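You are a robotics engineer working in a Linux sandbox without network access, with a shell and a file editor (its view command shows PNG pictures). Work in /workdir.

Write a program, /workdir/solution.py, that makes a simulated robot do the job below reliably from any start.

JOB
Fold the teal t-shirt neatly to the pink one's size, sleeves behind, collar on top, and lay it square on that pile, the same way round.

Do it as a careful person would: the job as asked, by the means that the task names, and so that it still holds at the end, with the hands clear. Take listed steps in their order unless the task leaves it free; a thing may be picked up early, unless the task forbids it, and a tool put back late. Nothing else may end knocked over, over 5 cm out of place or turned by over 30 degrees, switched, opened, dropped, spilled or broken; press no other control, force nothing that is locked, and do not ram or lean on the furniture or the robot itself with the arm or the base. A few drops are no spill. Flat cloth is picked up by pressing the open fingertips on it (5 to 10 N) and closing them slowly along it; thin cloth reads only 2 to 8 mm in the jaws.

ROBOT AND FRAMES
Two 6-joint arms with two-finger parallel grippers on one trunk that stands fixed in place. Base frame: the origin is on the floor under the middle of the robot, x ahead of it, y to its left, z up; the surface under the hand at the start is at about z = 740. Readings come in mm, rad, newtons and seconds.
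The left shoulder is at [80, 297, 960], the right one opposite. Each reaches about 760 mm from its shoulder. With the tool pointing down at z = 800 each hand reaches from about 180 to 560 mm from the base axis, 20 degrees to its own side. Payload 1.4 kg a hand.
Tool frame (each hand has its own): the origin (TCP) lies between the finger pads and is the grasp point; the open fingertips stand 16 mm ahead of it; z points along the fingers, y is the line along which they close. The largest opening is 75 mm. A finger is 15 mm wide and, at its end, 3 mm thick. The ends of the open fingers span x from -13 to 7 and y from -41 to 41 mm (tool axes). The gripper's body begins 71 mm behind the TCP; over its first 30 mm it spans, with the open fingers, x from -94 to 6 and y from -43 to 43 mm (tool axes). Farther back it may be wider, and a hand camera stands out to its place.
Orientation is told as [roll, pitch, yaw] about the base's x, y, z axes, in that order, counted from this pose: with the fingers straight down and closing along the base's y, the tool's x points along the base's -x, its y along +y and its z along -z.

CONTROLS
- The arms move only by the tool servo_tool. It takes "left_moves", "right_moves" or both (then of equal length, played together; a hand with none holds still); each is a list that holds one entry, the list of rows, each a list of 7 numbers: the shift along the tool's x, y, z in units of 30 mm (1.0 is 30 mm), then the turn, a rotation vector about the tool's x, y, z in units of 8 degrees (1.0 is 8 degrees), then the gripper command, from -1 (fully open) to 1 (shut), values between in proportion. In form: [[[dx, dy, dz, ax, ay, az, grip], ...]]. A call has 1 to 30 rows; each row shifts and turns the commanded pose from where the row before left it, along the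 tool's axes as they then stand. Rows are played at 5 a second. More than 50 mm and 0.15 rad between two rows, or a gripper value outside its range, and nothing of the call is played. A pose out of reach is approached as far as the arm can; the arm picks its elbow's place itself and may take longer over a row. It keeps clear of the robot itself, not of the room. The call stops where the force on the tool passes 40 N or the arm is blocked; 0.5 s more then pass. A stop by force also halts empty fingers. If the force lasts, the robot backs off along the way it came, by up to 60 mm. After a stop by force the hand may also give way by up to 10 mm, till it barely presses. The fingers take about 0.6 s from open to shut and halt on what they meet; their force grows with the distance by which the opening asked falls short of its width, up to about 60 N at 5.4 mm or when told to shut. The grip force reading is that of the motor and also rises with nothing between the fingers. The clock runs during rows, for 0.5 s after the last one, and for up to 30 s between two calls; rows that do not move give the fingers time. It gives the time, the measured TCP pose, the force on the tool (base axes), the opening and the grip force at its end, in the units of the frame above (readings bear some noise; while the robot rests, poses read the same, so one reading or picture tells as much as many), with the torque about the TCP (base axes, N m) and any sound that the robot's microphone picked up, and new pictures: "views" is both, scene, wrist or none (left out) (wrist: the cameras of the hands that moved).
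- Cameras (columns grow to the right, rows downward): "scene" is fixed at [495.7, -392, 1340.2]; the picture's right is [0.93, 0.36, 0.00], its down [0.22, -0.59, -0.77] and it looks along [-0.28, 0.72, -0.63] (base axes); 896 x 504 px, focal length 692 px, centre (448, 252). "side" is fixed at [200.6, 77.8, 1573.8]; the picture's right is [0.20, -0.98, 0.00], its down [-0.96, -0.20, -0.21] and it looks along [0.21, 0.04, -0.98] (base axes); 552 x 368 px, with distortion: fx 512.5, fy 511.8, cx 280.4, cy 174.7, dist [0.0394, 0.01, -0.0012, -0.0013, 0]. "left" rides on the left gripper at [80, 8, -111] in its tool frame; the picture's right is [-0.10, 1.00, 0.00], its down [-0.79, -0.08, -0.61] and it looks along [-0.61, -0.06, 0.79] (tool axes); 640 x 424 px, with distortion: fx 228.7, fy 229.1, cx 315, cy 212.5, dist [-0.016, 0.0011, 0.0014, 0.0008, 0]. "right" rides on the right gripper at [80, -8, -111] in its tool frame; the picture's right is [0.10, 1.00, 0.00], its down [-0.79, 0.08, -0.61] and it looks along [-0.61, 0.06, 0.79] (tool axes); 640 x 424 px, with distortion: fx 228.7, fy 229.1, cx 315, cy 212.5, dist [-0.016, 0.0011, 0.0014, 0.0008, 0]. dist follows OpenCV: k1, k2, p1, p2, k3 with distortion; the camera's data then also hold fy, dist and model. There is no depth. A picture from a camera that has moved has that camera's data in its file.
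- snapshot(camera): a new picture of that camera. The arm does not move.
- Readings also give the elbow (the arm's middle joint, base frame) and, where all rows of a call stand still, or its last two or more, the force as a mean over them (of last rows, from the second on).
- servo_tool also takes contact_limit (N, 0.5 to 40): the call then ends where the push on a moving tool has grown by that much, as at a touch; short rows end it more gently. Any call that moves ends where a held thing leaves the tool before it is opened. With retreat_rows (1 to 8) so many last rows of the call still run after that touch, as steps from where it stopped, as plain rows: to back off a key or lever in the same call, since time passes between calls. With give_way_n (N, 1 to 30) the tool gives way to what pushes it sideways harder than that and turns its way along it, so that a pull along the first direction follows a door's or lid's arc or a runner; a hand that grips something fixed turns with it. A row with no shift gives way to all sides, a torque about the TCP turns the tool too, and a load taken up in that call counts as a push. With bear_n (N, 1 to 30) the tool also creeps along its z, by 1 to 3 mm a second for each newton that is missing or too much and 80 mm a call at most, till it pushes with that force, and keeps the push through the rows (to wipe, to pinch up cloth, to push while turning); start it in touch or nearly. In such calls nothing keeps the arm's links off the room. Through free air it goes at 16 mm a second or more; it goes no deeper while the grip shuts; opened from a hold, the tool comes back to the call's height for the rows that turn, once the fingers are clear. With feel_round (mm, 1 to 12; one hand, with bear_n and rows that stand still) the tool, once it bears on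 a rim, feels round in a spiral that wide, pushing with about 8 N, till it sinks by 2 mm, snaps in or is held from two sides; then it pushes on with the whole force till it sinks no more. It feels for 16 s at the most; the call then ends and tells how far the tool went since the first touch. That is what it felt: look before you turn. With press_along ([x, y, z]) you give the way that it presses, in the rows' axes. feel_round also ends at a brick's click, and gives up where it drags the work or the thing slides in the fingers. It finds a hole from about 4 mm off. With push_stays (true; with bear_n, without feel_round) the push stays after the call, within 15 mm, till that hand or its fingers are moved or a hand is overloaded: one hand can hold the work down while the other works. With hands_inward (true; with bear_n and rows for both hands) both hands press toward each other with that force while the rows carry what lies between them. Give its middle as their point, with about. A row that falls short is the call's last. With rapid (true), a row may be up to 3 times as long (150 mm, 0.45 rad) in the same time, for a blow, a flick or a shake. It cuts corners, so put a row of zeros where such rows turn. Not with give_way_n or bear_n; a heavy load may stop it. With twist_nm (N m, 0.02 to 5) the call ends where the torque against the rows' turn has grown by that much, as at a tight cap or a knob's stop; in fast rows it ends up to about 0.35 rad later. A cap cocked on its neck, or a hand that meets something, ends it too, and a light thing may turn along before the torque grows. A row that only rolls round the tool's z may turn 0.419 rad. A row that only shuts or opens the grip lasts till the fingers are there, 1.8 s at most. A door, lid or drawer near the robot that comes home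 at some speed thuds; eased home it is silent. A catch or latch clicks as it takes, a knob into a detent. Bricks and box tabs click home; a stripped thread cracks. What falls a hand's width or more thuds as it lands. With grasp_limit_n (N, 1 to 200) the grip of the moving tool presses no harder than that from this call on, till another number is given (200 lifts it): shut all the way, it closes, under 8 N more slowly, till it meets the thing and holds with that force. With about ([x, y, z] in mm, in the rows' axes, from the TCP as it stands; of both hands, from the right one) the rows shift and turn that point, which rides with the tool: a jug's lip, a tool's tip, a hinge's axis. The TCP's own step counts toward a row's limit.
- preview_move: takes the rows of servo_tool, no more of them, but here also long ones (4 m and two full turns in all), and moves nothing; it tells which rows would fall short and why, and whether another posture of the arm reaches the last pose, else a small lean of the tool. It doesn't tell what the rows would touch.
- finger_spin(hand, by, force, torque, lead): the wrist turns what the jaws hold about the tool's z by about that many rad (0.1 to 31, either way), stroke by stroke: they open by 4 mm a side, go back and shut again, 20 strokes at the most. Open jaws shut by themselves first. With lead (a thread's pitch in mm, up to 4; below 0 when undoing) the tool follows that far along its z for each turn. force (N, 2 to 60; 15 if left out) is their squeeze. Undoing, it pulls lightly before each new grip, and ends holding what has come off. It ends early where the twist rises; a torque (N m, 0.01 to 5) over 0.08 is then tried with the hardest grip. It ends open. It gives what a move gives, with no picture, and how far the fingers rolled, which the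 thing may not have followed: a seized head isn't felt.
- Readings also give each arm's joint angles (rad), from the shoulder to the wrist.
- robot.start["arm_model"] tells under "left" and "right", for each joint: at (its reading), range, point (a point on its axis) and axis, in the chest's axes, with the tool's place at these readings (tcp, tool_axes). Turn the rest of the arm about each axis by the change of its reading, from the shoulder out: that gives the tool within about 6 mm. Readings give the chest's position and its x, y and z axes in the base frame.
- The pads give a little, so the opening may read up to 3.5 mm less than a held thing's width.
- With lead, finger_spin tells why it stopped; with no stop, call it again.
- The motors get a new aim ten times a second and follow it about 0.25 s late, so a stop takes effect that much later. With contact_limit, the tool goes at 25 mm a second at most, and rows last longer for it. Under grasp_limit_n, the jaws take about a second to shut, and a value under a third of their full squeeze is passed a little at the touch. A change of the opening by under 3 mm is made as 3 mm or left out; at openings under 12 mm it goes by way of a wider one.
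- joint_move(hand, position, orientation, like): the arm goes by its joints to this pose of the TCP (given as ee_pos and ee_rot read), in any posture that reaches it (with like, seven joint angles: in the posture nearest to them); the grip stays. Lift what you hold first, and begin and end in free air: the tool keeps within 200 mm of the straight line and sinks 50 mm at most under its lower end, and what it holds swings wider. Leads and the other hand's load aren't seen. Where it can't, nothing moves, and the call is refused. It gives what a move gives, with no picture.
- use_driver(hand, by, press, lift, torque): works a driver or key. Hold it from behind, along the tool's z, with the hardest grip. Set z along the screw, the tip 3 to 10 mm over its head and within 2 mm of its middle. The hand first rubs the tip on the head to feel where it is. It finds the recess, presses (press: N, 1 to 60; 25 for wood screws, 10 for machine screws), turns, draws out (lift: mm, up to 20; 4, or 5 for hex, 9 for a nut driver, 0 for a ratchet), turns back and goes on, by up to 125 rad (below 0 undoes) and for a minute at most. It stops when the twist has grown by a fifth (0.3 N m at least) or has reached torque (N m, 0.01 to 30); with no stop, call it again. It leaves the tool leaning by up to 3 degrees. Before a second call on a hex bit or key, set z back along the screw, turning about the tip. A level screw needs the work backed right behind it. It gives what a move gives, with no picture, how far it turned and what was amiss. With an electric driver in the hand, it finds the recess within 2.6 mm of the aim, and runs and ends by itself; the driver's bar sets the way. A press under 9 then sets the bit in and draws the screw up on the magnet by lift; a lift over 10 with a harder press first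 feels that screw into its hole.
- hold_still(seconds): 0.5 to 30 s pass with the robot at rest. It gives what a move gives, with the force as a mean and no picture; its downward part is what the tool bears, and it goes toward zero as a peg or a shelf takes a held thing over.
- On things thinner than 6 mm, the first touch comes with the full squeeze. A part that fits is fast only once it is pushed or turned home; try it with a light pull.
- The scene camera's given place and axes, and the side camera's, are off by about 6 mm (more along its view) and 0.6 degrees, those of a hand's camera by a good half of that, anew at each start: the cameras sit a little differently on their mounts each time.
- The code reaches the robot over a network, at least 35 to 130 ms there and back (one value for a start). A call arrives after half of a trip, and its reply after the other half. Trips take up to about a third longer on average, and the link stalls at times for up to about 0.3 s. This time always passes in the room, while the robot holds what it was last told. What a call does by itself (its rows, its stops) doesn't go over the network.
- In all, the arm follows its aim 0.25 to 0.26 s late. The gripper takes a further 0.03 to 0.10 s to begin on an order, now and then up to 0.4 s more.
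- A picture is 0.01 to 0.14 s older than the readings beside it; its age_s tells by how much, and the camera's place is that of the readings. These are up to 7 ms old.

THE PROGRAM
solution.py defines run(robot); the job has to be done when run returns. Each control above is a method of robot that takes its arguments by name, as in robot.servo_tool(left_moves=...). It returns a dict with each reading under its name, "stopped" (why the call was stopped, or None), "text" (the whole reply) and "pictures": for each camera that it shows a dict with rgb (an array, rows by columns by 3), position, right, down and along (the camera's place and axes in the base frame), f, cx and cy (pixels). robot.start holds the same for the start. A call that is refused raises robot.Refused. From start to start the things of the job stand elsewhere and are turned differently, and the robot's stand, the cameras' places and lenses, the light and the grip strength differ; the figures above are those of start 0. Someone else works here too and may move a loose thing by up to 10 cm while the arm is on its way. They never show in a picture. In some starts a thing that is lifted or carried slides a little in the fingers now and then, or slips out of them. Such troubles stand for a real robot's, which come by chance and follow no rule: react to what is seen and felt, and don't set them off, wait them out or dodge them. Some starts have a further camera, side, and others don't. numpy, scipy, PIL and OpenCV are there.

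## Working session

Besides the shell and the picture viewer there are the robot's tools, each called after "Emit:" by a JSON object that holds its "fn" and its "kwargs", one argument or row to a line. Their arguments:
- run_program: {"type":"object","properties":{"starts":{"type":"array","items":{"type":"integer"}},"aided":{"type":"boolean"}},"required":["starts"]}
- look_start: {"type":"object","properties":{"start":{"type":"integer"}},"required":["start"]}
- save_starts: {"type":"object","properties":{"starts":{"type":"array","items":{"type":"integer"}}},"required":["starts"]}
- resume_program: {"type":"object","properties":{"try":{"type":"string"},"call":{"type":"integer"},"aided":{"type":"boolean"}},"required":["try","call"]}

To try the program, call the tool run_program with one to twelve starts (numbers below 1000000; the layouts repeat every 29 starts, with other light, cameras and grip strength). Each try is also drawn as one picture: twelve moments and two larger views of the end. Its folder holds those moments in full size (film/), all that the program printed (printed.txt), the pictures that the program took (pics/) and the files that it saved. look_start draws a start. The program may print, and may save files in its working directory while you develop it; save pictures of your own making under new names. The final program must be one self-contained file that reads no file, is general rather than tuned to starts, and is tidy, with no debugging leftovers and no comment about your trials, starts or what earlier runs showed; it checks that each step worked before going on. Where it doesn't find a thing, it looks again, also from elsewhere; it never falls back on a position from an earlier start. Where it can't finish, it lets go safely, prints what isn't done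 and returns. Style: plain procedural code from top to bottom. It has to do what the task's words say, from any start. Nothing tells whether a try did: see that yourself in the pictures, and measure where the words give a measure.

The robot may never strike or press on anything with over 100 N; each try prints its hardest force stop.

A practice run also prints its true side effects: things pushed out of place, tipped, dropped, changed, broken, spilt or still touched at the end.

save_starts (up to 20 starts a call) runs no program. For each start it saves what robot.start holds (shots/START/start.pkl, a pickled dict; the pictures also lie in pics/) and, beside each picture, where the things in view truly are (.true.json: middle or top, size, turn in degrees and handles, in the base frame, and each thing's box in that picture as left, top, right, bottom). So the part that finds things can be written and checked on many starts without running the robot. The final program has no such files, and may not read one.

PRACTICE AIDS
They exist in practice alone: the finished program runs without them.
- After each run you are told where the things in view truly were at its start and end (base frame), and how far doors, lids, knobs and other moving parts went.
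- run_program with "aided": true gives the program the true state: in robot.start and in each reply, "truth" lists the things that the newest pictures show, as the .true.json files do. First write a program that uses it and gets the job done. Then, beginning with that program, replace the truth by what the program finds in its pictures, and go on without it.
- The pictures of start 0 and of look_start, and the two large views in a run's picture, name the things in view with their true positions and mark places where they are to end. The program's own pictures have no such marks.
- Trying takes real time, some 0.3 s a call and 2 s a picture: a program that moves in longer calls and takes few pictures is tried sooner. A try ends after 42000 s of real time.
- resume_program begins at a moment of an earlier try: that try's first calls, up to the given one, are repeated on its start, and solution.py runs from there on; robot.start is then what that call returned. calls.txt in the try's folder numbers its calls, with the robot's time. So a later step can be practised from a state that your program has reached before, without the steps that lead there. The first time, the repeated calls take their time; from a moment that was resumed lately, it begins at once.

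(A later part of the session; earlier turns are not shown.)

```bash
cd /workdir; cat src/a_head.py src/b_kin.py src/c_move.py
```

```text
"""Folds the teal t-shirt and lays it on the pile of folded shirts.

Both hands lift the shirt by its middle and lay it down again with its lower half behind. They then lift
it by its left fold line, so that the left side and sleeve drop behind, and lay it on the pile to and fro,
which puts the right side and sleeve behind too. Every grasp is aimed by the camera of the hand that does it.

Lengths are in mm and angles in degrees. A frame on the table is (x, y, heading); on a shirt, u runs toward
the collar and v to the left. A hand's aim is (x, y, z, yaw, tilt, roll) of its fingertips.
"""
import cv2
import numpy as np
from scipy.optimize import least_squares
from scipy.spatial import cKDTree
from scipy.spatial.transform import Rotation as Rot, Slerp

LEFT, RIGHT = HANDS = ('left', 'right')
SIDE = {LEFT: 1.0, RIGHT: -1.0}
MOUNT = {hand: np.array([60, 300 * SIDE[hand], 960]) for hand in HANDS}
LINKS = np.array([20, 264, 252.3, 74])   # from the mount to the shoulder, the elbow, the wrist's first and its second joint
UP = np.array([0, 0, 1.0])
DOWN = np.diag([-1.0, 1.0, -1.0])       # tool axes with the fingers straight down
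TIP = 16.0                              # fingertips ahead of the TCP
WRIST = np.array([-44, 0, -166 - TIP])  # from the fingertips, in the tool's axes
CAMERA = np.array([80, 0, -111 - TIP])  # likewise
TABLE = 740.0
CLOTH = TABLE + 2                       # top of the flat shirt
PILE_RIM = TABLE + 31                   # middle of the top shirt's rounded edge
PILE_TOP = TABLE + 41
PACKET = PILE_TOP + 15                  # rim of the folded shirt on the pile
TABLE_TOP = np.array([50, 950, -700, 600])   # the range of x and y in which things are looked for
TEAL = np.array([-0.57, -0.02])         # the shirt's tints in white light

HALF_SHIRT = [(0, 182), (292, 183), (293, 189), (281, 218), (286, 226), (377, 281), (386, 277), (447, 177),
              (466, 133), (485, 80), (500, 57), (491, 42), (487, 28), (484, 0)]
SHIRT = np.array(HALF_SHIRT + [(u, -v) for u, v in HALF_SHIRT[-2::-1]], float)

LENGTH = 484                            # from the hem to the back of the collar
CHEST = np.array([272, 400, -80, 80])   # the range of u and v that holds the print

OVERVIEW = {LEFT: np.array([305.0, 150, 1000, -12, 0, 0]), RIGHT: np.array([280.0, -100, 1000, 8, -5, 0])}
ASIDE = {LEFT: np.array([260.0, 335, 1000, 0, 0, 0]), RIGHT: np.array([260.0, -420, 1000, 0, 0, 0])}
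SURVEY = {LEFT: [(367, 110, 946, 59, -13, -1), (333, -10, 968, 36, 37, 70), (280, 170, 940, 29, -7, 64),
                 (400, 285, 1040, -27, 56, -62), (458, 285, 936, -91, -5, 1)],
          RIGHT: [(337, -134, 923, -12, -15, -8), (310, 130, 989, -18, 44, -68), (263, -27, 943, 36, 35, 67), (287, -44, 910, 79, -10, 3)]}
ERROR_SIZES = np.array([2, 1, 1.5, 2.5, 1.5, 2.5, 15, 10, 4, 4, 3, 6])
VIEW_NOISE = np.array([0.5, 0.5, 0.5, 2.3, 2.3, 2.3])
PINCH = 42                              # opening from which the cloth is pinched up
MIDDLE = 257
WIDE = 155
EDGE = 3
SHOULDER = 36
OUTSET = 8
STRETCH = 4
AHEAD = -2
NARROWER = 6
TAUT = 3
SWING = 110
CHORD = 258
TWIST = 0
FURROW = 0.16
SPEED = 110


# ---------------------------------------------------------------- arm geometry

def heading(degrees):
    return np.array([np.cos(np.radians(degrees)), np.sin(np.radians(degrees))])


def aim_at(spot, z, yaw, tilt=0, roll=0):
    return np.array([*spot, z, yaw, tilt, roll], float)


def tool_axes(yaw, tilt, roll):
    """Tool turned by yaw about the vertical, its fingers pointing ahead by tilt and to the right by roll."""
    return Rot.from_euler('ZXY', [yaw, -roll, -tilt], degrees=True).as_matrix() @ DOWN


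def outward(hand, point):
    """The level direction from the hand's shoulder to the point."""
    way = np.r_[point[:2] - MOUNT[hand][:2], 0]
    return way / np.linalg.norm(way)


def arm_angles(hand, tip, axes):
    """For each of these tool axes with the fingertips at tip: the arm's angles from the shoulder out, and its stretch."""
    x, z = axes[:, :, 0], axes[:, :, 2]
    wrist = tip + axes @ WRIST - MOUNT[hand]
    turn = np.arctan2(wrist[:, 1], wrist[:, 0])
    out = np.c_[np.cos(turn), np.sin(turn), 0 * turn]
    sideways = np.arcsin(np.clip(np.cross(out, z)[:, 2], -1, 1))
    pitch = np.arctan2((z * out).sum(1), z[:, 2]) % (2 * np.pi)
    ahead = (wrist * out).sum(1) - LINKS[0] - LINKS[3] * np.sin(pitch)
    up = wrist[:, 2] - LINKS[3] * np.cos(pitch)
    stretch = (ahead ** 2 + up ** 2 - LINKS[1] ** 2 - LINKS[2] ** 2) / (2 * LINKS[1] * LINKS[2])
    bend = np.arccos(np.clip(stretch, -1, 1))
    shoulder = np.arctan2(ahead, up) - np.arctan2(LINKS[2] * np.sin(bend), LINKS[1] + LINKS[2] * np.cos(bend))
    front = np.cos(pitch)[:, None] * out - np.sin(pitch)[:, None] * UP
    roll = np.arctan2((np.cross(front, x) * z).sum(1), (front * x).sum(1))
    return np.array([turn, shoulder, bend, pitch - shoulder - bend, sideways, roll, stretch])


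def effects(hand, tip, axes):
    """How each error of an arm turns (rows 0 to 2) and shifts (rows 3 to 5) its hand's camera about the fingertips.

    The errors are those of its six joints, of the place of the whole arm, and of the camera's place on the gripper.
    """
    turn, *bends = arm_angles(hand, tip, axes[None])[:4, 0]
    out, across = np.array([[np.cos(turn), np.sin(turn), 0], [-np.sin(turn), np.cos(turn), 0]])
    links = [np.sin(slope) * out + np.cos(slope) * UP for slope in (np.pi / 2, *np.cumsum(bends))]
    points = MOUNT[hand] + np.cumsum([0 * UP, *(LINKS[:, None] * links), 0 * UP], axis=0)
    pins = np.array([UP, across, across, across, np.cross(across, links[3]), axes[:, 2]])
    return np.block([[pins.T, np.zeros((3, 6))], [np.radians(np.cross(pins, tip - points)).T, np.eye(3), axes]])


def misreading(rig, hand, tip, axes):
    """The shift and the turn that take a pose of the fingertips as it is read to the true one."""
    twist = effects(hand, tip, axes)[:, :9] @ rig['errors'][hand][:9]
    return twist[3:], Rot.from_rotvec(twist[:3], degrees=True).as_matrix()


def room(hand, tip, axes):
    """How far (about in rad) each of these tool axes, with the fingertips at tip, is from the arm's limits."""
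    _, _, bend, nod, sideways, roll, stretch = arm_angles(hand, tip, axes)
    joints = [3 * (0.97 - stretch), 2.76 - bend, 1.5 - abs(nod - 0.24), 1.45 - abs(sideways), 2.0 - abs(roll)]
    bulk = np.array([[80, 0, -127], [-75, 20, -101], [-75, -20, -101], [-10, 25, -101], [-10, -25, -101]])
    points = tip + np.einsum('nij,kj->nki', axes, bulk)
    stand = np.maximum(points[..., 0] - 182, points[..., 2] - 865) - [8, 31, 31, 23, 23]
    return np.min(joints + [stand.min(1) / 100], axis=0)


def posture(hand, tip, wanted, before):
    """Tool axes within reach that are nearest to those wanted: leaned along the arm and turned as little as may be."""
    if room(hand, tip, wanted[None])[0] > 0.03:
        return wanted
    lean, sway, turn = (a.ravel() for a in np.meshgrid(np.arange(-20, 96, 3.0), np.arange(-24, 25, 6.0), np.arange(-48, 49, 8.0)))
    x, y, _ = outward(hand, tip)
    axes = (Rot.from_rotvec(np.outer(lean, [y, -x, 0]) + np.outer(sway, [x, y, 0]), degrees=True)
            * Rot.from_rotvec(np.outer(turn, [0, 0, 1]), degrees=True)).as_matrix() @ wanted
    jump = np.degrees(np.arccos(np.clip((np.einsum('nij,ij->n', axes, before) - 1) / 2, -1, 1)))
    cost = lean ** 2 + 2 * sway ** 2 + 2 * turn ** 2 + jump ** 2 + 1e6 * np.maximum(0.03 - room(hand, tip, axes), 0)
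    return axes[cost.argmin()]


def as_read(rig, hand, aim):
    """The fingertips' place and the tool's axes as they will be read when the hand is truly at aim."""
    tip, axes = np.array(aim[:3], float), tool_axes(*aim[3:])
    shift, turn = misreading(rig, hand, tip, axes)
    return tip - shift, turn.T @ axes


def least_tilt(rig, hand, spot, yaw):
    """The smallest tilt with which the hand reaches this spot of the table at ease."""
    for tilt in range(46):
        tip, axes = as_read(rig, hand, aim_at(spot, TABLE, yaw, tilt))
        if room(hand, tip, axes[None])[0] > 0.06:
            break
    return tilt


def read_pose(rig, hand):
    """Where the fingertips are read to be, and the tool's axes."""
    axes = Rot.from_euler('xyz', rig['now'][hand + '_ee_rot']).as_matrix() @ DOWN
    return np.array(rig['now'][hand + '_ee_pos']) + TIP * axes[:, 2], axes


def fingertips(rig, hand):
    tip, axes = read_pose(rig, hand)
    return tip + misreading(rig, hand, tip, axes)[0]


def grip_value(opening):
    return float(np.clip(1 - opening / 37.5, -1, 1))


def plan(rig, keys, speed):
    """Poses, row by row, through keys, each of which maps the hands that move to their aims; and each key's row."""
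    hands = list(keys[0])
    tips = {h: [read_pose(rig, h)[0]] for h in hands}
    axes = {h: [read_pose(rig, h)[1]] for h in hands}
    last = {h: np.r_[fingertips(rig, h), rig['aim'][h][3:]] for h in hands}
    marks = []
    for key in keys:
        change = {h: np.array(key[h], float) - last[h] for h in hands}
        steps = int(max(np.abs(change[h] * [1, 1, 1, 2, 2, 2]).max() for h in hands) / 35) + 1
        for h in hands:
            for share in np.arange(1, steps + 1) / steps:
                tip, wanted = as_read(rig, h, last[h] + share * change[h])
                tips[h].append(tip)
                axes[h].append(posture(h, tip, wanted, axes[h][-1]))
            last[h] = np.array(key[h], float)
        marks.append(len(tips[hands[0]]) - 1)
    turns = {h: Rot.from_matrix(axes[h]) for h in hands}
    effort = np.max([np.linalg.norm(np.diff(tips[h], axis=0), axis=1) / (speed / 5) for h in hands]
                    + [(turns[h][:-1].inv() * turns[h][1:]).magnitude() / 0.13 for h in hands], axis=0)
    clock = np.r_[0, np.cumsum(effort + 1e-6)]
    pace = np.r_[0, 0.5, np.ones(int(clock[-1])), 0.5]
    times = np.minimum(np.cumsum(pace) / pace.sum(), 1) * clock[-1]
    path = {h: (np.array([np.interp(times, clock, c) for c in np.transpose(tips[h])]).T,
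                Slerp(clock, turns[h])(times).as_matrix()) for h in hands}
    return path, np.searchsorted(times, clock[marks] - 1e-6)


def rows_along(tips, axes, opening):
    shifts = np.einsum('nij,ni->nj', axes[:-1], np.diff(tips - TIP * axes[:, :, 2], axis=0)) / 30
    turns = Rot.from_matrix(axes[:-1].transpose(0, 2, 1) @ axes[1:]).as_rotvec(degrees=True) / 8
    return np.c_[shifts, turns, np.full(len(shifts), grip_value(opening))].tolist()


# ---------------------------------------------------------------- moving

class Trouble(Exception):
    """A step of the job did not work."""


class Slip(Trouble):
    """The shirt has slipped out of a hand."""


def play(rig, rows, **options):
    try:
        rig['now'] = rig['robot'].servo_tool(**{hand + '_moves': [rows[hand]] for hand in rows}, **options)
    except rig['robot'].Refused as refusal:
        rig['now'] = dict(rig['robot'].hold_still(seconds=0.5), stopped='refused: %s' % refusal)


def holds(rig, hand):
    return rig['opening'][hand] == 0 and 1.2 < rig['now'][hand + '_grip_width'] < 12


def glide(rig, keys, speed=220, watch=True):
    """Moves the hands through keys, and makes sure that those which hold the shirt keep it."""
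    holding = [hand for hand in HANDS if holds(rig, hand) and (watch or hand not in keys[0])]
    for _ in range(3):
        path, marks = plan(rig, keys, speed)
        for first in range(0, marks[-1], 30):
            part = slice(first, first + 31)
            play(rig, {h: rows_along(tips[part], axes[part], rig['opening'][h]) for h, (tips, axes) in path.items()})
            lost = [hand for hand in holding if not holds(rig, hand)]
            if rig['now']['stopped'] or lost:
                break
        row = first + np.argmin(sum(np.linalg.norm(path[h][0][part] - read_pose(rig, h)[0], axis=1) for h in path))
        reached = min(np.searchsorted(marks, row), len(keys) - 1)
        rig['aim'].update({h: np.array(keys[reached if rig['now']['stopped'] or lost else -1][h], float) for h in path})
        if lost:
            raise Slip('the shirt slipped out of the %s hand' % lost[0])
        if not rig['now']['stopped']:
            return
        if not any(word in rig['now']['stopped'] for word in ('left the tool', 'refused')):
            break
        keys = keys[reached:]
    raise Trouble('an arm was stopped: ' + rig['now']['stopped'])


def shift(rig, hands, steps, watch=True):
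    """Moves the hands by steps, each counted from where they are now."""
    tips = {h: fingertips(rig, h) for h in hands}
    glide(rig, [{h: (*(tips[h] + step), *rig['aim'][h][3:]) for h in hands} for step in steps], 125, watch)


def skid(rig, hand):
    """The way, in the tool's axes, by which the soft arm lets the fingertips skid under the pinching force."""
    tip, axes = read_pose(rig, hand)
    out = outward(hand, tip)
    return (5 + 36 * (axes[:, 2] @ out)) * out @ axes


def bear(rig, hand, openings, against_skid):
    """Presses the fingertips straight down while the fingers go through the openings."""
    step = -against_skid * skid(rig, hand) / 30 / len(openings)
    rows = [[*(step + [0.01 * (-1) ** i, 0, 0]).tolist(), 0, 0, 0, grip_value(opening)] for i, opening in enumerate(openings)]
    play(rig, {hand: rows}, bear_n=6, press_along=(-read_pose(rig, hand)[1][2]).tolist())


def set_fingers(rig, hands, opening):
    rig['opening'].update({h: opening for h in hands})
    play(rig, {h: [[0, 0, 0, 0, 0, 0, grip_value(opening)]] * 2 for h in hands})


def let_go(rig, hands, away=(0, 0)):
    """Opens the fingers just enough and draws them off the cloth, a little toward away and then up."""
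    set_fingers(rig, hands, 22)
    rig['picked'] = {}
    shift(rig, hands, [(*away, 12), (*away, 70)])


def put_back(rig):
    """Lays what the hands still hold down where it was picked up, and lets go."""
    picked = rig['picked']
    if any(holds(rig, h) for h in picked):
        tips = {h: fingertips(rig, h) for h in picked}
        halfway = {h: aim_at((tips[h] + picked[h][:3])[:2] / 2, tips[h][2], *rig['aim'][h][3:]) for h in picked}
        glide(rig, [halfway, picked], 100, watch=False)
    let_go(rig, HANDS)


def draw_back(rig):
    """Takes both hands up and away; first the one that reaches farther across."""
    for hand in sorted(HANDS, key=lambda h: SIDE[h] * fingertips(rig, h)[1]):
        glide(rig, [{hand: OVERVIEW[hand]}])
```

```bash
cd /workdir; cat src/d_see.py
```

```text
# ---------------------------------------------------------------- seeing

def place(frame, points):
    """Points given in a frame on the table, in the base frame."""
    cos, sin = heading(frame[2])
    return np.asarray(points, float)[..., :2] @ [[cos, sin], [-sin, cos]] + frame[:2]


def moved(frame, u, v, turn=0):
    """The frame that lies at (u, v) in this one."""
    return np.r_[place(frame, (u, v)), frame[2] + turn]


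def within(frame, points):
    """Points given in the base frame, in a frame on the table."""
    cos, sin = heading(frame[2])
    return (np.asarray(points, float)[..., :2] - frame[:2]) @ [[cos, -sin], [sin, cos]]


def along_outline(corners, z):
    """Points 1 mm apart round a polygon, at the height z."""
    ring = np.vstack([corners, corners[:1]])
    way = np.r_[0, np.cumsum(np.linalg.norm(np.diff(ring, axis=0), axis=1))]
    at = np.arange(0, way[-1])
    return np.c_[np.interp(at, way, ring[:, 0]), np.interp(at, way, ring[:, 1]), np.full(len(at), z)]


OUTLINE = along_outline(SHIRT, CLOTH)
CREASE = np.array([(0, v, CLOTH + 2) for v in range(-150, 151)])
COLLAR = OUTLINE[OUTLINE[:, 0] > LENGTH - 9] + [-LENGTH, 0, 4]


def tints(rgb):
    """Red and blue against green, as logarithms, so that shade does not change them."""
    shade = np.log(cv2.GaussianBlur(rgb.astype(np.float32), (0, 0), 1.0) + 6)
    return shade[..., [0, 2]] - shade[..., [1]]


def colour_cast(picture):
    """How far a camera's colours are off, as the teal shirt shows it."""
    tint = tints(picture['rgb']).reshape(-1, 2)
    teal = tint[tint[:, 0] < -0.38]
    return np.median(teal, axis=0) - TEAL if len(teal) > 2000 else np.zeros(2)


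def to_pixels(view, points):
    seen = (points - view['position']) @ view['axes'].T
    return seen[:, :2] / np.maximum(seen[:, 2:], 1.0) * np.diag(view['lens'])[:2] + view['lens'][:2, 2]


def to_level(view, pixels, z):
    rays = np.c_[pixels, np.ones(len(pixels))] @ np.linalg.inv(view['lens']).T @ view['axes']
    return view['position'] + rays * (z - view['position'][2]) / np.minimum(rays[:, 2:], -1e-3)


def read_picture(picture, cast):
    """A picture without its lens distortion, sorted into colours."""
    lens = np.array([[picture['f'], 0, picture['cx']], [0, picture.get('fy', picture['f']), picture['cy']], [0, 0, 1]])
    rgb = cv2.undistort(picture['rgb'], lens, np.array(picture.get('dist', np.zeros(5)), float))
    red, blue = np.moveaxis(tints(rgb) - cast, -1, 0)
    sure = (red < -0.38) & (abs(blue) < 0.15)
    teal = (red < -0.2) & grown(sure, 3)
    position = np.array(picture['position'], float)
    return dict(lens=lens, position=position, pivot=position, free=np.ones_like(teal), teal=teal, shade=np.log(cv2.GaussianBlur(rgb[..., 1], (0, 0), 1.0) + 6.0),
                axes=np.array([picture['right'], picture['down'], picture['along']], float),
                wood=(red > 0.04) & (red < 0.42) & (blue < -0.16),
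                pink=(red + blue > 0.12) & (blue > -0.1) & (red < 0.6) & (rgb[..., 0] > 70))


def gripper_mask(view, tip, axes, opening):
    """The part of a hand camera's picture that its gripper may hide."""
    ends = [(x, y * (opening / 2 + 7), 4) for x in (-17, 11) for y in (-1, 1)]
    body = [(x, y * 54, z) for x in (-96, 10) for y in (-1, 1) for z in (-75, -117)]
    hull = cv2.convexHull(to_pixels(view, tip + np.array(ends + body) @ axes.T).astype(np.int32))
    return cv2.fillConvexPoly(np.zeros(view['teal'].shape, np.uint8), hull, 1) > 0


def grown(mask, pixels):
    return cv2.dilate(mask.astype(np.uint8), np.ones((2 * pixels + 1, 2 * pixels + 1))) > 0


def displaced(view, turn, shift):
    """The view with its camera turned about the pivot and shifted."""
    pivot = view['pivot'] + shift
    return dict(view, axes=view['axes'] @ turn.T, pivot=pivot, position=pivot + turn @ (view['position'] - view['pivot']))


def leaned(view, lean):
    """The view with its camera turned about the x and y axes by lean[:2], and raised by lean[2]."""
    return displaced(view, Rot.from_rotvec([*lean[:2], 0], degrees=True).as_matrix(), [0, 0, lean[2]])


def rim_of(inside, outside):
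    """Pixels on the rim of the patches of inside where outside borders them, and the rim's normals there."""
    soft = cv2.GaussianBlur(inside.astype(np.float32), (0, 0), 1.5)
    rims = cv2.findContours((soft > 0.5).astype(np.uint8), cv2.RETR_LIST, cv2.CHAIN_APPROX_NONE)[0]
    pixels = np.vstack([np.zeros((0, 2), int)] + [rim[:, 0] for rim in rims if len(rim) > 30])
    pixels = pixels[np.pad(grown(outside, 4)[3:-3, 3:-3], 3)[pixels[:, 1], pixels[:, 0]]]
    slope = np.dstack(np.gradient(soft)[::-1])[pixels[:, 1], pixels[:, 0]]
    normals = -slope / (np.linalg.norm(slope, axis=1, keepdims=True) + 1e-6)
    return pixels + 0.5 * normals, normals


def from_above(view, picture, z, step, frame=(0, 0, 0), box=TABLE_TOP):
    """A box of the frame on the level z, as seen from above: cell (i, j) lies at step * (i, j) from the box's corner."""
    cells = np.moveaxis(np.mgrid[box[0]:box[1]:step, box[2]:box[3]:step], 0, -1)
    points = np.c_[place(frame, cells).reshape(-1, 2), np.full(cells.size // 2, z)]
    pixels = to_pixels(view, points).reshape(cells.shape).astype(np.float32)
    return cv2.remap(picture.astype(np.float32), pixels, None, cv2.INTER_LINEAR)


def largest_patch(top):
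    """Points 2 mm apart that fill the hull of the largest patch in a picture of the table top from above."""
    top = cv2.morphologyEx((top > 0.5).astype(np.uint8), cv2.MORPH_OPEN, np.ones((3, 3)))
    rims = cv2.findContours(top, cv2.RETR_EXTERNAL, cv2.CHAIN_APPROX_SIMPLE)[0]
    patch = np.zeros_like(top)
    if rims:
        cv2.fillPoly(patch, [cv2.convexHull(max(rims, key=cv2.contourArea))], 1)
    return 2.0 * np.argwhere(patch) + TABLE_TOP[::2]


def pink_patch(view):
    return largest_patch(from_above(view, view['pink'], PILE_RIM, 2))


def measure(patch, near):
    """The frame in the middle of a four-sided patch, headed about along near; its length, and its widths along it."""
    edge = cv2.minAreaRect(patch.astype(np.float32))[2]
    frame = np.r_[patch.mean(0), near + (edge - near + 45) % 90 - 45]
    for _ in range(3):
        u, v = within(frame, patch).T
        bands = np.linspace(u.min() + 45, u.max() - 45, 9)
        sides = np.array([(v[abs(u - band) < 3].min(), v[abs(u - band) < 3].max()) for band in bands])
        slope, offset = np.polyfit(bands, sides.mean(1), 1)
        frame = np.r_[place(frame, [(u.min() + u.max()) / 2, offset]), frame[2] + np.degrees(slope)]
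    return frame, np.ptp(u), np.ptp(sides, axis=1)


def flat_rim(view):
    return rim_of(view['teal'], view['wood'])


def pile_rim(view):
    return rim_of(view['pink'], ~grown(view['teal'] | ~view['free'], 9))


def model_of(view, rim, frame, z):
    """A rim as points in the frame, to find the same thing again from elsewhere."""
    points = within(frame, to_level(view, rim[0], z))
    return np.c_[points, np.full(len(points), z)]


def match(view, rim, model, frame, doubt=1.0):
    """Lays the model's points on the rim. The camera may lean a little, the more the greater the doubt about it.

    Returns the model's frame, the lean, and the share of the model in view that has met the rim.
    """
    pixels, normals = rim
    if len(pixels) < 60:
        return np.array(frame), np.zeros(3), 0.0

    def drawn(guess, points):
        return to_pixels(leaned(view, guess[3:]), np.c_[place(guess, points), points[:, 2]])

    def misses(guess, points, weight):
        return np.r_[weight * ((drawn(guess, points) - pixels) * normals).sum(1), (guess - start) / leeway]

    guess = start = np.r_[frame, 0, 0, 0].astype(float)
    leeway = np.r_[10, 10, 3, doubt * np.array([0.05, 0.05, 0.3])]
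    for reach in (25, 25, 18, 12, 8, 8, 5, 3, 2, 2):
        gaps, nearest = cKDTree(drawn(guess, model)).query(pixels)
        guess = least_squares(misses, guess, args=(model[nearest], 1 / (1 + (gaps / reach) ** 2)), max_nfev=4).x
    spots = drawn(guess, model)
    inside = spots[(spots > 0).all(1) & (spots < np.array(view['free'].shape[::-1]) - 1).all(1)]
    inside = inside[view['free'][inside[:, 1].astype(int), inside[:, 0].astype(int)]]
    return guess[:3], guess[3:], (cKDTree(pixels).query(inside)[0] < 3).sum() / max(len(inside), 150)


def search_shirt(view, doubt):
    """The best match of the flat shirt's outline anywhere in view."""
    top = from_above(view, view['teal'] * 1.0 - view['wood'], CLOTH, 5)
    rim, fits = flat_rim(view), []
    for angle in range(-40, 41, 10):
        frame = np.r_[-300 * heading(angle), angle]
        shape = cv2.fillPoly(np.zeros((141, 141), np.uint8), [(place(frame, SHIRT)[:, ::-1] / 5 + 70).round().astype(np.int32)], 1)
        score = cv2.filter2D(top, -1, (2.0 * shape - grown(shape, 8)).astype(np.float32), borderType=cv2.BORDER_CONSTANT)
        frame[:2] += 5.0 * np.array(np.unravel_index(score.argmax(), score.shape)) + TABLE_TOP[::2]
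        fits.append(match(view, rim, OUTLINE, frame, doubt))
    return max(fits, key=lambda fit: fit[2])


def chest_of(view, frame, z, margin=0):
    """What is not teal on the chest of a shirt that lies in this frame, seen from above."""
    return from_above(view, view['free'] & ~view['teal'], z, 2, frame, CHEST + margin * np.array([-1, 1, -1, 1]))


def search_print(rig, view, frame, z):
    """The shirt's frame, as the print on its chest tells it, looked for about the given one; and how alike the print is."""
    known, middle, fits = np.sort(rig['chests'], axis=0)[-2], CHEST[:2].mean(), []
    for angle in frame[2] + np.arange(-20, 21):
        turned = np.r_[place(frame, (middle, 0)) - middle * heading(angle), angle]
        score = cv2.matchTemplate(chest_of(view, turned, z, 130), known, cv2.TM_CCOEFF_NORMED)
        fits.append((np.r_[place(turned, 2 * np.array(np.unravel_index(score.argmax(), score.shape)) - 130), angle], score.max()))
    return max(fits, key=lambda fit: fit[1])


def furrow(view, frame):
    """How dark a line of shade runs across the near right quarter of the folded shirt, as a pleat there casts it."""
    teal, shade = (from_above(view, view[layer], PACKET, 1, frame, (-145, 0, -120, -30)) for layer in ('teal', 'shade'))
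    dips = cv2.morphologyEx(cv2.blur(shade * (teal > 0.99), (9, 1)), cv2.MORPH_BLACKHAT, np.ones((25, 1)))
    return np.percentile((dips * ~grown(teal < 0.99, 5))[20:125, 10:80].max(0), 65)


def stirred(before, after):
    """Whether the shirt has moved between two pictures of a fixed camera."""
    changed = before['teal'] & after['wood'] | before['wood'] & after['teal']
    return (~grown(~changed, 4)).sum() > 150
```

```bash
cd /workdir; cat src/e_job.py; cat dev/x_dev.py
```

```text
# ---------------------------------------------------------------- looking for things

def look(rig, camera):
    """A new picture; that of a hand's camera with the known errors of the arm's readings taken out."""
    view = read_picture(rig['robot'].snapshot(camera=camera)['pictures'][camera], rig['cast'][camera])
    if camera not in HANDS:
        return view
    tip, axes = read_pose(rig, camera)
    view.update(pivot=tip, free=~gripper_mask(view, tip, axes, rig['now'][camera + '_grip_width']))
    shift, turn = misreading(rig, camera, tip, axes)
    return displaced(dict(view, position=view['position'] + axes @ rig['errors'][camera][9:]), turn, shift)


def overview(rig, hands, step=(0, 0)):
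    rig['opening'].update({h: 22 for h in hands})
    glide(rig, [{h: OVERVIEW[h] + aim_at(step, 0, 0) for h in hands}])


def find_shirt(rig, doubt=1.0):
    """The frame of the shirt while it lies flat, as all the cameras that see it agree on it."""
    for step in ((0, 0), (70, 60), (20, -90)):
        overview(rig, HANDS, step)
        fits = [search_shirt(look(rig, h), doubt) for h in HANDS]
        frames = [frame for frame, _, met in fits if met > 0.7]
        if frames:
            return np.mean(frames, axis=0)
    raise Trouble('I do not see the teal t-shirt lying flat')


def learn_errors(rig, hand, shirt):
    """The hand looks at the flat shirt from several sides. Its known shape tells by how much the arm's readings are off."""
    rig['errors'][hand] = np.zeros(len(ERROR_SIZES))
    spread, good = np.diag(ERROR_SIZES ** 2), 0
    for aim in [OVERVIEW[hand], *SURVEY[hand]]:
        glide(rig, [{hand: aim}])
        view = look(rig, hand)
        frame, lean = shirt, np.zeros(3)
        for _ in range(2):
            frame, more, met = match(leaned(view, lean), flat_rim(view), OUTLINE, frame, 30)
            lean += more
        if met > 0.75:
            rig['chests'].append(chest_of(leaned(view, lean), frame, CLOTH))
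            turn = Rot.from_rotvec([0, 0, shirt[2] - frame[2]], degrees=True) * Rot.from_rotvec([*lean[:2], 0], degrees=True)
            twist = np.r_[turn.as_rotvec(degrees=True), place(shirt, within(frame, view['pivot'])) - view['pivot'][:2], lean[2]]
            effect = effects(hand, *read_pose(rig, hand))
            gain = spread @ effect.T @ np.linalg.inv(effect @ spread @ effect.T + np.diag(VIEW_NOISE ** 2))
            rig['errors'][hand] += gain @ twist
            spread, good = spread - gain @ effect @ spread, good + 1
    glide(rig, [{hand: OVERVIEW[hand]}, {hand: ASIDE[hand]}])
    return good >= 3


def calibrate(rig):
    """Finds the flat shirt, and by it the errors of both arms' readings."""
    for _ in range(3):
        before = look(rig, 'scene')
        shirt = find_shirt(rig, 10)
        frame, _, met = match(before, flat_rim(before), OUTLINE, shirt, 2)
        if met > 0.35 and abs(frame[2] - shirt[2]) < 10 and np.linalg.norm(frame[:2] - shirt[:2]) < 50:
            shirt = np.r_[(place(frame, (200, 0)) + place(shirt, (200, 0))) / 2 - 200 * heading(frame[2]), frame[2]]
        glide(rig, [{RIGHT: ASIDE[RIGHT]}])
        if all([learn_errors(rig, h, shirt) for h in HANDS]) and not stirred(before, look(rig, 'scene')):
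            return shirt
    raise Trouble('I could not get my bearings from the teal t-shirt')


def spot_pile(rig):
    """Roughly the middle of the pink shirt."""
    for step in ((0, 0), (110, -110), (0, -280)):
        overview(rig, [RIGHT], step)
        patch = pink_patch(look(rig, RIGHT))
        if len(patch) > 4000:
            return patch.mean(0)
    raise Trouble('I do not see the pink t-shirt')


def find_pile(rig, middle):
    """The pink shirt's frame, size and outline; it is looked for first about the given middle."""
    for _ in range(4):
        glide(rig, [{RIGHT: aim_at((max(0.7 * middle[0] + 47, 250), middle[1] + 215), 1005, -4, -4)}])
        view = look(rig, RIGHT)
        patch = pink_patch(view)
        if len(patch) < 4000:
            middle = spot_pile(rig)
            continue
        frame, length, widths = measure(patch, 0)
        model = model_of(view, pile_rim(view), frame, PILE_RIM)
        model = model[(abs(model[:, :2]) < np.array([length, widths.max()]) / 2 + 12).all(1)]
        if len(np.unique(np.arctan2(model[:, 1], model[:, 0]) // 0.1)) > 53 and np.linalg.norm(frame[:2] - middle) < 20:
            return dict(frame=frame, length=length, width=widths.max(), model=model)
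        middle = frame[:2]
    raise Trouble('I do not see the whole of the pink t-shirt')


def follow_pile(rig, pile):
    """The pile's frame as it is now: the left hand's camera sees a part of it past the hanging shirt."""
    view = look(rig, LEFT)
    view['free'] &= ~view['teal']
    rim = pile_rim(view)
    fits = [match(view, rim, pile['model'], moved(pile['frame'], u, v)) for u in (0, -70, 70) for v in (0, -70, 70)]
    frame, _, met = max(fits, key=lambda fit: fit[2])
    return frame if met > 0.6 and np.linalg.norm(frame[:2] - pile['frame'][:2]) > 25 else pile['frame']


def find_halved(rig, crease):
    """The frames of the halved shirt's crease and collar; it is looked for about the given crease."""
    for step in ((-20, -20), (-20, -90), (40, 40)):
        glide(rig, [{LEFT: OVERVIEW[LEFT] + aim_at(step, 0, 0), RIGHT: aim_at((330, -220), 980, 20)}])
        view = look(rig, LEFT)
        shirt, alike = search_print(rig, view, moved(crease, -MIDDLE, 0), CLOTH + 6)
        edge, _, met = match(view, flat_rim(view), CREASE, moved(shirt, MIDDLE + 5, 0), 0.3)
        edge = moved(edge, 0, within(edge, place(shirt, (MIDDLE + 5, 0)))[1])
        reach = within(edge, largest_patch(from_above(view, view['teal'], CLOTH + 6, 2)))[:, 0]
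        if alike > 0.7 and met > 0.4 and -35 < reach.min() and reach.max() < MIDDLE + 45:
            return edge, moved(shirt, LENGTH, 0)
    raise Trouble('the shirt does not lie neatly halved')


# ---------------------------------------------------------------- the job

def pinch(rig, grips, least=1.2):
    """Pinches the cloth up at grips, (x, y, yaw, tilt) for each hand; tells whether it was there and is held."""
    hands = list(grips)
    before = look(rig, 'scene')

    def over(height):
        return {h: aim_at((x, y), TABLE + height, yaw, tilt) for h, (x, y, yaw, tilt) in grips.items()}

    rig['opening'].update({h: PINCH for h in hands})
    glide(rig, [over(90), over(40)])
    if not stirred(before, look(rig, 'scene')):
        glide(rig, [over(17)], 100)
        for hand in hands:
            bear(rig, hand, [PINCH] * 8, 0.4)
        for hand in hands:
            bear(rig, hand, [*range(PINCH - 4, 7, -4), 0, 0, 0], 0.9)
        set_fingers(rig, hands, 0)
        shift(rig, hands, [(0, 0, 50)], watch=False)
        if all(holds(rig, h) and rig['now'][h + '_grip_width'] > least for h in hands):
            rig['picked'].update(over(22))
            return True
        glide(rig, [over(22)], 100, watch=False)
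        set_fingers(rig, hands, 22)
    shift(rig, hands, [(0, 0, 90)])
    return False


def take_middle(rig, shirt):
    """Both hands pinch the flat shirt half way up, near its sides."""
    def grip(hand, frame):
        spot, yaw = place(frame, (MIDDLE, SIDE[hand] * WIDE)), frame[2] + {LEFT: -80, RIGHT: 70}[hand]
        return (*spot, yaw, least_tilt(rig, hand, spot, yaw))

    for _ in range(4):
        glide(rig, [{h: aim_at(grip(h, shirt)[:2], TABLE + 130, *grip(h, shirt)[2:]) for h in HANDS}])
        views = {h: look(rig, h) for h in HANDS}
        fits = {h: match(view, flat_rim(view), OUTLINE, shirt) for h, view in views.items()}
        if min(met for _, _, met in fits.values()) > 0.5 and pinch(rig, {h: grip(h, fits[h][0]) for h in HANDS}):
            return
        shirt = find_shirt(rig)
    raise Trouble('I could not pick up the shirt')


def halve(rig, crease):
    """Hangs the shirt from its middle and lays it down toward the robot, so that its lower half ends up behind."""
    def key(frame, u, height):
        return {h: aim_at(place(frame, (u, SIDE[h] * (WIDE + TAUT))), TABLE + height, frame[2] + {LEFT: -80, RIGHT: 70}[h], 5) for h in HANDS}

    middle = np.mean([fingertips(rig, h)[:2] for h in HANDS], axis=0)
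    above = np.r_[place(crease, (MIDDLE + 12, 0)), crease[2]]
    start = np.r_[middle, crease[2]]
    glide(rig, [key(start + 0.15 * (above - start), 0, 170), key(start + 0.5 * (above - start), 0, 275), key(above, 0, 285)], 140)
    glide(rig, [key(crease, u, height) for u, height in ((MIDDLE + 5, 242), (170, 165), (98, 97), (20, 40), (0, 15))], 120, watch=False)
    let_go(rig, HANDS, -15 * heading(crease[2]))


def take_side(rig, crease, fold):
    """Both hands pinch the halved shirt on its left fold line, the left one at the crease and the right one at the shoulder.

    Returns where they hold it, as u from the middle of its length.
    """
    for _ in range(4):
        crease, neck = find_halved(rig, crease)
        spot = place(crease, (EDGE, fold + OUTSET))
        if pinch(rig, {LEFT: (*spot, crease[2] - 8, 4)}):
            break
    else:
        raise Trouble('I could not pick up the halved shirt')
    length = within(crease, neck)[0]
    rig['picked'][LEFT] = aim_at(spot, TABLE + 35, crease[2] - 8, 12, 55)
    glide(rig, [rig['picked']], 125)
    neck, yaw = moved(neck, -5, 20, -4), crease[2] + 25
    spot = place(neck, (-SHOULDER, fold))
    tilt = least_tilt(rig, RIGHT, spot, yaw)
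    glide(rig, [{RIGHT: aim_at(spot - (0, 120), TABLE + 170, yaw, tilt)}])
    for short in SHOULDER + 10 * np.arange(4):
        glide(rig, [{RIGHT: aim_at(spot - (0, 45), TABLE + 110, yaw, tilt)}])
        view = look(rig, RIGHT)
        found, _, met = match(view, flat_rim(view), COLLAR, neck, 0.3)
        if met > 0.5:
            neck = found
        spot = place(np.r_[neck[:2], crease[2]], (-short, fold))
        if pinch(rig, {RIGHT: (*spot, yaw, tilt)}, 3.5):
            return {LEFT: EDGE - length / 2, RIGHT: length / 2 - short + STRETCH}
    raise Trouble('I could not pick up the shoulder')


def across(rig, aim):
    """The left hand's aim, tilted till it is within reach with the camera clear of the right shoulder; or None."""
    for tilt in sorted(range(-18, 23, 2), key=abs):
        tip, axes = as_read(rig, LEFT, aim + aim_at((0, 0), 0, 0, tilt))
        if room(LEFT, tip, axes[None])[0] > 0.035 and np.linalg.norm((tip + axes @ CAMERA - MOUNT[RIGHT])[:2]) > 116:
            return aim + aim_at((0, 0), 0, 0, tilt)


def lay_keys(rig, frame, held, fold):
    """The hands' aims for laying the hanging shirt on the pile: down on its left, trailing it to the right, and back in an arc."""
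    def key(v, height, turns):
        return {h: aim_at(place(frame, (held[h] + AHEAD, v)), PILE_TOP + height, *turns[h]) for h in HANDS}

    high = {LEFT: (-8, 0, 82), RIGHT: (frame[2] + 25, 52, -15)}
    far = {LEFT: (frame[2], -12, 90), RIGHT: (frame[2] + 18, 56, -4)}
    over = {LEFT: (frame[2] - 8, 0, 80), RIGHT: (frame[2] + 25 - 0.5 * TWIST, 38, -18 - 0.4 * TWIST)}
    back = {LEFT: (frame[2] - 8, 0, 62), RIGHT: (frame[2] + 25 - TWIST, 22, -20 - 0.5 * TWIST)}
    low = {LEFT: (frame[2] - 8, -9, 38), RIGHT: (frame[2] + 25 - TWIST, 12 - 0.3 * TWIST, -10 - 0.6 * TWIST)}
    for swing in range(SWING, 20, -2):
        slant = np.sqrt(CHORD ** 2 - (swing - 20) ** 2)
        middle = [key(10, slant, high), key(-swing, slant, far), key(-swing, 208, far), key(-0.36 * swing, 180, over), key(20, 125, back)]
        middle = [{**aims, LEFT: across(rig, aims[LEFT])} for aims in middle]
        if all(aims[LEFT] is not None for aims in middle):
            return [key(135, 400, high), key(135, 370, high), key(60, slant + 15, high), *middle,
                    key(62, 72, back), key(fold - 25, 35, low), key(fold - 10, 18, low)]
    raise Trouble('the pile is out of reach')


def lay_on_pile(rig, held, pile, fold):
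    """Hangs the halved shirt from its left fold line and lays it on the pile to and fro, so that both sides end up behind."""
    start, end = dict(rig['aim']), lay_keys(rig, pile['frame'], held, fold)[0]

    def between(way, turned, z):
        return {h: np.r_[start[h][:2] + way * (end[h] - start[h])[:2], z, start[h][3:] + turned * (end[h] - start[h])[3:]] for h in HANDS}

    glide(rig, [between(0.05, 0.3, TABLE + 170), between(0.2, 0.8, TABLE + 350), between(0.45, 0.8, PILE_TOP + 400)], 125)
    pile['frame'] = follow_pile(rig, pile)
    keys = lay_keys(rig, pile['frame'], held, fold)
    glide(rig, keys[:1], 125)
    glide(rig, keys[1:6], SPEED, watch=False)
    glide(rig, keys[6:], SPEED, watch=False)
    let_go(rig, HANDS, 22 * heading(pile['frame'][2] + 90))


def over_pile(rig, frame, way, yaw):
    """The right hand's aims for a way over the pile, each point of which is (u, v, height)."""
    return [{RIGHT: aim_at(place(frame, (u, v)), PILE_TOP + height, frame[2] + yaw)} for u, v, height in way]


def look_down(rig, frame, v):
    glide(rig, over_pile(rig, frame, [(0, v, 260)], 88))
    return look(rig, RIGHT)


def pat(rig, frame, spots, yaw):
    glide(rig, over_pile(rig, frame, [(*spots[0], 100)], yaw))
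    glide(rig, over_pile(rig, frame, [(*spot, height) for spot in spots for height in (62, 2, 3, 62)], yaw), 130)


def smooth(rig, frame):
    """Strokes out a pleat where the folds cross, with the fingertips only brushing the cloth, and pats both side folds flat."""
    draw_back(rig)
    for height in (32, 27, 24):
        if furrow(look_down(rig, frame, -25), frame) < FURROW:
            break
        rig['opening'][RIGHT] = 32
        glide(rig, over_pile(rig, frame, [(-25, -84, 100), (-25, -84, 60)], 30))
        glide(rig, over_pile(rig, frame, [(-28, -84, height + 5), (-85, -85, height), (-125, -88, height - 4), (-125, -88, 70)], 30), 70)
        pat(rig, frame, [(-98, -83)], 30)
    rig['opening'][RIGHT] = 56
    pat(rig, frame, [(-70, -85), (25, -85), (45, 80), (-55, 80)], 75)


def faults(rig, pile):
    """Looks at the folded shirt from above, and lists what is wrong with it."""
    frame, top = pile['frame'], 0
    rig['opening'][RIGHT] = 22
    for v in (45, -25):
        view = look_down(rig, frame, v)
        top = np.maximum(top, from_above(view, view['teal'], PACKET, 2))
    patch = within(frame, largest_patch(top))
    shirt, alike = search_print(rig, view, moved(frame, -pile['length'] / 2 - MIDDLE, 0), PACKET)
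    if len(patch) < 4000 or alike < 0.6:
        return ['the shirt does not lie on the pile with its front up']
    half = np.array([pile['length'], pile['width']]) / 2
    sides = [sign * patch[:, [axis, 1 - axis]] for sign in (1, -1) for axis in (0, 1)]
    farthest = np.array([side[:, 0].max() for side in sides])
    edges = np.array([side[abs(side[:, 1]) < 60, 0].max(initial=0) for side in sides])
    beyond, collar = edges - np.tile(half, 2), within(frame, place(shirt, (LENGTH - 40, 0)))[1]
    print('Its far, left, near and right edges lie %d, %d, %d and %d mm beyond those of the pink shirt; its collar is %d mm off the middle.' % (*beyond, collar))
    checks = {'it is not of the pink shirt\'s size': abs(beyond[:2] + beyond[2:]).max() > 25, 'it is not square on the pile': abs(beyond).max() > 25,
              'a corner sticks out': (farthest - edges).max() > 15, 'the collar is not in the middle': abs(collar) > 25,
              'it has a pleat': furrow(view, frame) > FURROW}
    return [fault for fault, found in checks.items() if found]


def do_job(rig):
    shirt = calibrate(rig)
    pile = find_pile(rig, spot_pile(rig))
    fold = (pile['width'] - NARROWER) / 2
    beside = max(place(pile['frame'], (u, pile['width'] / 2))[1] for u in (-120, 120)) + 185
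    crease = np.array([298, np.clip(beside, -10, 30), 0])
    halved = False
    for _ in range(4):
        try:
            if not halved:
                take_middle(rig, shirt)
                halve(rig, crease)
                halved = True
            lay_on_pile(rig, take_side(rig, crease, fold), pile, fold)
            smooth(rig, pile['frame'])
            return faults(rig, pile)
        except Slip as slip:
            print('Starting this step again:', slip)
            put_back(rig)
            draw_back(rig)
    raise Trouble('the shirt kept slipping out of the fingers')


def run(robot):
    rig = dict(robot=robot, now=robot.start, opening={h: 75 for h in HANDS}, aim={h: np.zeros(6) for h in HANDS},
               errors={h: np.zeros(len(ERROR_SIZES)) for h in HANDS}, chests=[], picked={},
               cast={camera: colour_cast(picture) for camera, picture in robot.start['pictures'].items()})
    try:
        wrong = do_job(rig)
    except Trouble as trouble:
        wrong = [str(trouble)]
    try:
        if rig['picked']:
            put_back(rig)
        draw_back(rig)
    except Trouble as trouble:
        set_fingers(rig, HANDS, 75)
        wrong.append(str(trouble))
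    print('Not done: ' + '; '.join(wrong) + '.' if wrong else 'Done: the teal t-shirt lies folded on the pile.')


# ---- dev logging (not part of the final program)
import os, time, traceback, sys, pickle
np.set_printoptions(precision=1, suppress=True, linewidth=200)
LOG = open('log.txt', 'w'); T0 = time.time(); N = [0]; RIG = []; PAT = 0
def log(*a): LOG.write(' '.join(str(x) for x in a) + '\n'); LOG.flush()
def start_number(): return int(os.environ.get('DRY') or os.getcwd().split('start')[-1])
def stage():
    names = [f.name for f in traceback.extract_stack()]; names = names[names.index("run") + 2:] if 'run' in names else names
    return '/'.join(n for n in dict.fromkeys(names) if n not in ('stage', 'play', 'glide', 'match', 'run', 'look', 'logged', '<dictcomp>', '<listcomp>', 'servo_tool', 'do_job'))[:30]
_play, _match, _look, _run, _measure, _stirred = play, match, look, run, measure, stirred
def true_teal(r):
    for t in r.get('truth', []):
        if 'teal' in t['name']: log('   TRUE', np.array(t['own_corners']).astype(int).tolist(), t['neck'], t['top_z'], 'wall %.0f' % (time.time() - T0))
def play(rig, rows, **kw):
    RIG[:] = [rig]
    st = stage(); extra = (st in SHOW) and 'bear_n' not in kw
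    _play(rig, rows, **kw, **({'views': 'both'} if extra else {})); r = rig['now']; N[0] += 1
    for h in rows:
        log('%3d %-26s t=%.1f %s' % (N[0], st, r['clock'], h[0]), fingertips(rig, h), np.degrees(r[h + '_ee_rot']).round(), 'F', np.array(r[h + '_ft_force']).round(), 'w', r[h + '_grip_width'], r[h + '_grasp_force'], r['stopped'] or '')
    for l in r['text'].split('\n'):
        if 'reach' in l or 'sound' in l or 'left the' in l: log('   !!', l[:200])
    if extra: true_teal(r)
SHOW = ('lay_on_pile',)
def look(rig, camera):
    N[0] += 1; v = _look(rig, camera)
    if not os.environ.get('DRY'): pickle.dump({k: v[k] for k in ('lens', 'position', 'pivot', 'axes')}, open('view_%03d_%s.pkl' % (N[0], camera), 'wb'))
    return v
def match(view, rim, model, frame, *a):
    r = _match(view, rim, model, frame, *a)
    if 'search' in [f.name[:6] for f in traceback.extract_stack()] or 'learn' in stage(): return r
    log('    match', stage(), 'frame', r[0], 'moved', r[0] - frame, 'lean', r[1], 'met %.2f' % r[2], len(rim[0])); return r
def stirred(a, b):
    log('    stirred', [int((~grown(~(a['teal'] & b['wood'] | a['wood'] & b['teal']), k)).sum()) for k in (0, 2, 4)]); return _stirred(a, b)
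def measure(patch, near):
    r = _measure(patch, near); log('    measure', stage(), r[0], 'len %.0f' % r[1], r[2].round()); return r
def logged(f):
    def logged(*a):
        r = f(*a); log('  =', f.__name__, {k: v for k, v in r.items() if k != 'model'} if isinstance(r, dict) else r, a[0]['errors'] if f.__name__ == 'calibrate' else ''); return r
    return logged
calibrate, find_pile, search_shirt, search_print, find_halved, follow_pile, take_side = (logged(f) for f in (calibrate, find_pile, search_shirt, search_print, find_halved, follow_pile, take_side))
_pinch = pinch
def pinch(rig, grips, *a):
    log('  grips', {h: np.array(g) for h, g in grips.items()}); return _pinch(rig, grips, *a)
def run(robot):
    v = VAR.get(start_number(), {}); globals().update(v); log('VAR', v)
    _run(robot)
K = [0]
def shoot(rig, name, cams=(RIGHT,)):
    for cam in cams:
        if cam not in rig['cast']: continue
        r = rig['robot'].snapshot(camera=cam); p = dict(r['pictures'][cam]); K[0] += 1
        if cam in HANDS:
            tip, axes = read_pose(rig, cam); sh, turn = misreading(rig, cam, tip, axes)
            v = displaced(dict(position=np.array(p['position']) + axes @ rig['errors'][cam][9:], pivot=tip, axes=np.array([p['right'], p['down'], p['along']])), turn, sh)
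            p.update(position=v['position'], right=v['axes'][0], down=v['axes'][1], along=v['axes'][2]); p['free'] = ~gripper_mask(dict(v, lens=np.array([[p['f'], 0, p['cx']], [0, p['f'], p['cy']], [0, 0, 1]]), teal=p['rgb'][..., 0]), tip + sh, turn @ axes, 22); true_teal(r)
        cv2.imwrite('m_%02d_%s_%s.png' % (K[0], name, cam), p['rgb'][..., ::-1]); pickle.dump({k: v for k, v in p.items() if k != 'rgb'}, open('m_%02d_%s_%s.pkl' % (K[0], name, cam), 'wb'))
def at(f, u, v, z, yaw, tilt=0, roll=0): return {RIGHT: aim_at(place(f, (u, v)), PILE_TOP + z, f[2] + yaw, tilt, roll)}
def top(rig, f, name):
    glide(rig, [at(f, -10, -60, 215, 80)]); shoot(rig, name, (RIGHT, 'scene'))
def scan(rig, f, name):
    keep = rig['opening'][RIGHT]; rig['opening'][RIGHT] = 22
    for u, v in ((-30, -50), (20, -50), (20, 10), (-30, 10), (-30, 70), (20, 70)):
        glide(rig, [at(f, u, v, 130, 80)]); shoot(rig, 'n' + name)
    top(rig, f, name); rig['opening'][RIGHT] = keep
_faults, _look_down = faults, look_down
furrow = (lambda f: lambda *a: (lambda r: (log('  = furrow %.2f' % r), r)[1])(f(*a)))(furrow)
def look_down(rig, frame, v):
    r = _look_down(rig, frame, v)
    if v < 0 and not os.environ.get('DRY'): shoot(rig, 'look', (RIGHT, 'scene'))
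    return r
def faults(rig, pile):
    r = _faults(rig, pile)
    if not os.environ.get('DRY') and SCAN: scan(rig, pile['frame'], 'end')
    return r
SCAN = 1
_lay_keys = lay_keys
def lay_keys(rig, frame, *a):
    r = _lay_keys(rig, frame, *a); log('  = widest_swing', within(frame, r[4][LEFT])[1].round(), [k[LEFT][4] for k in r[3:8]]); return r
```

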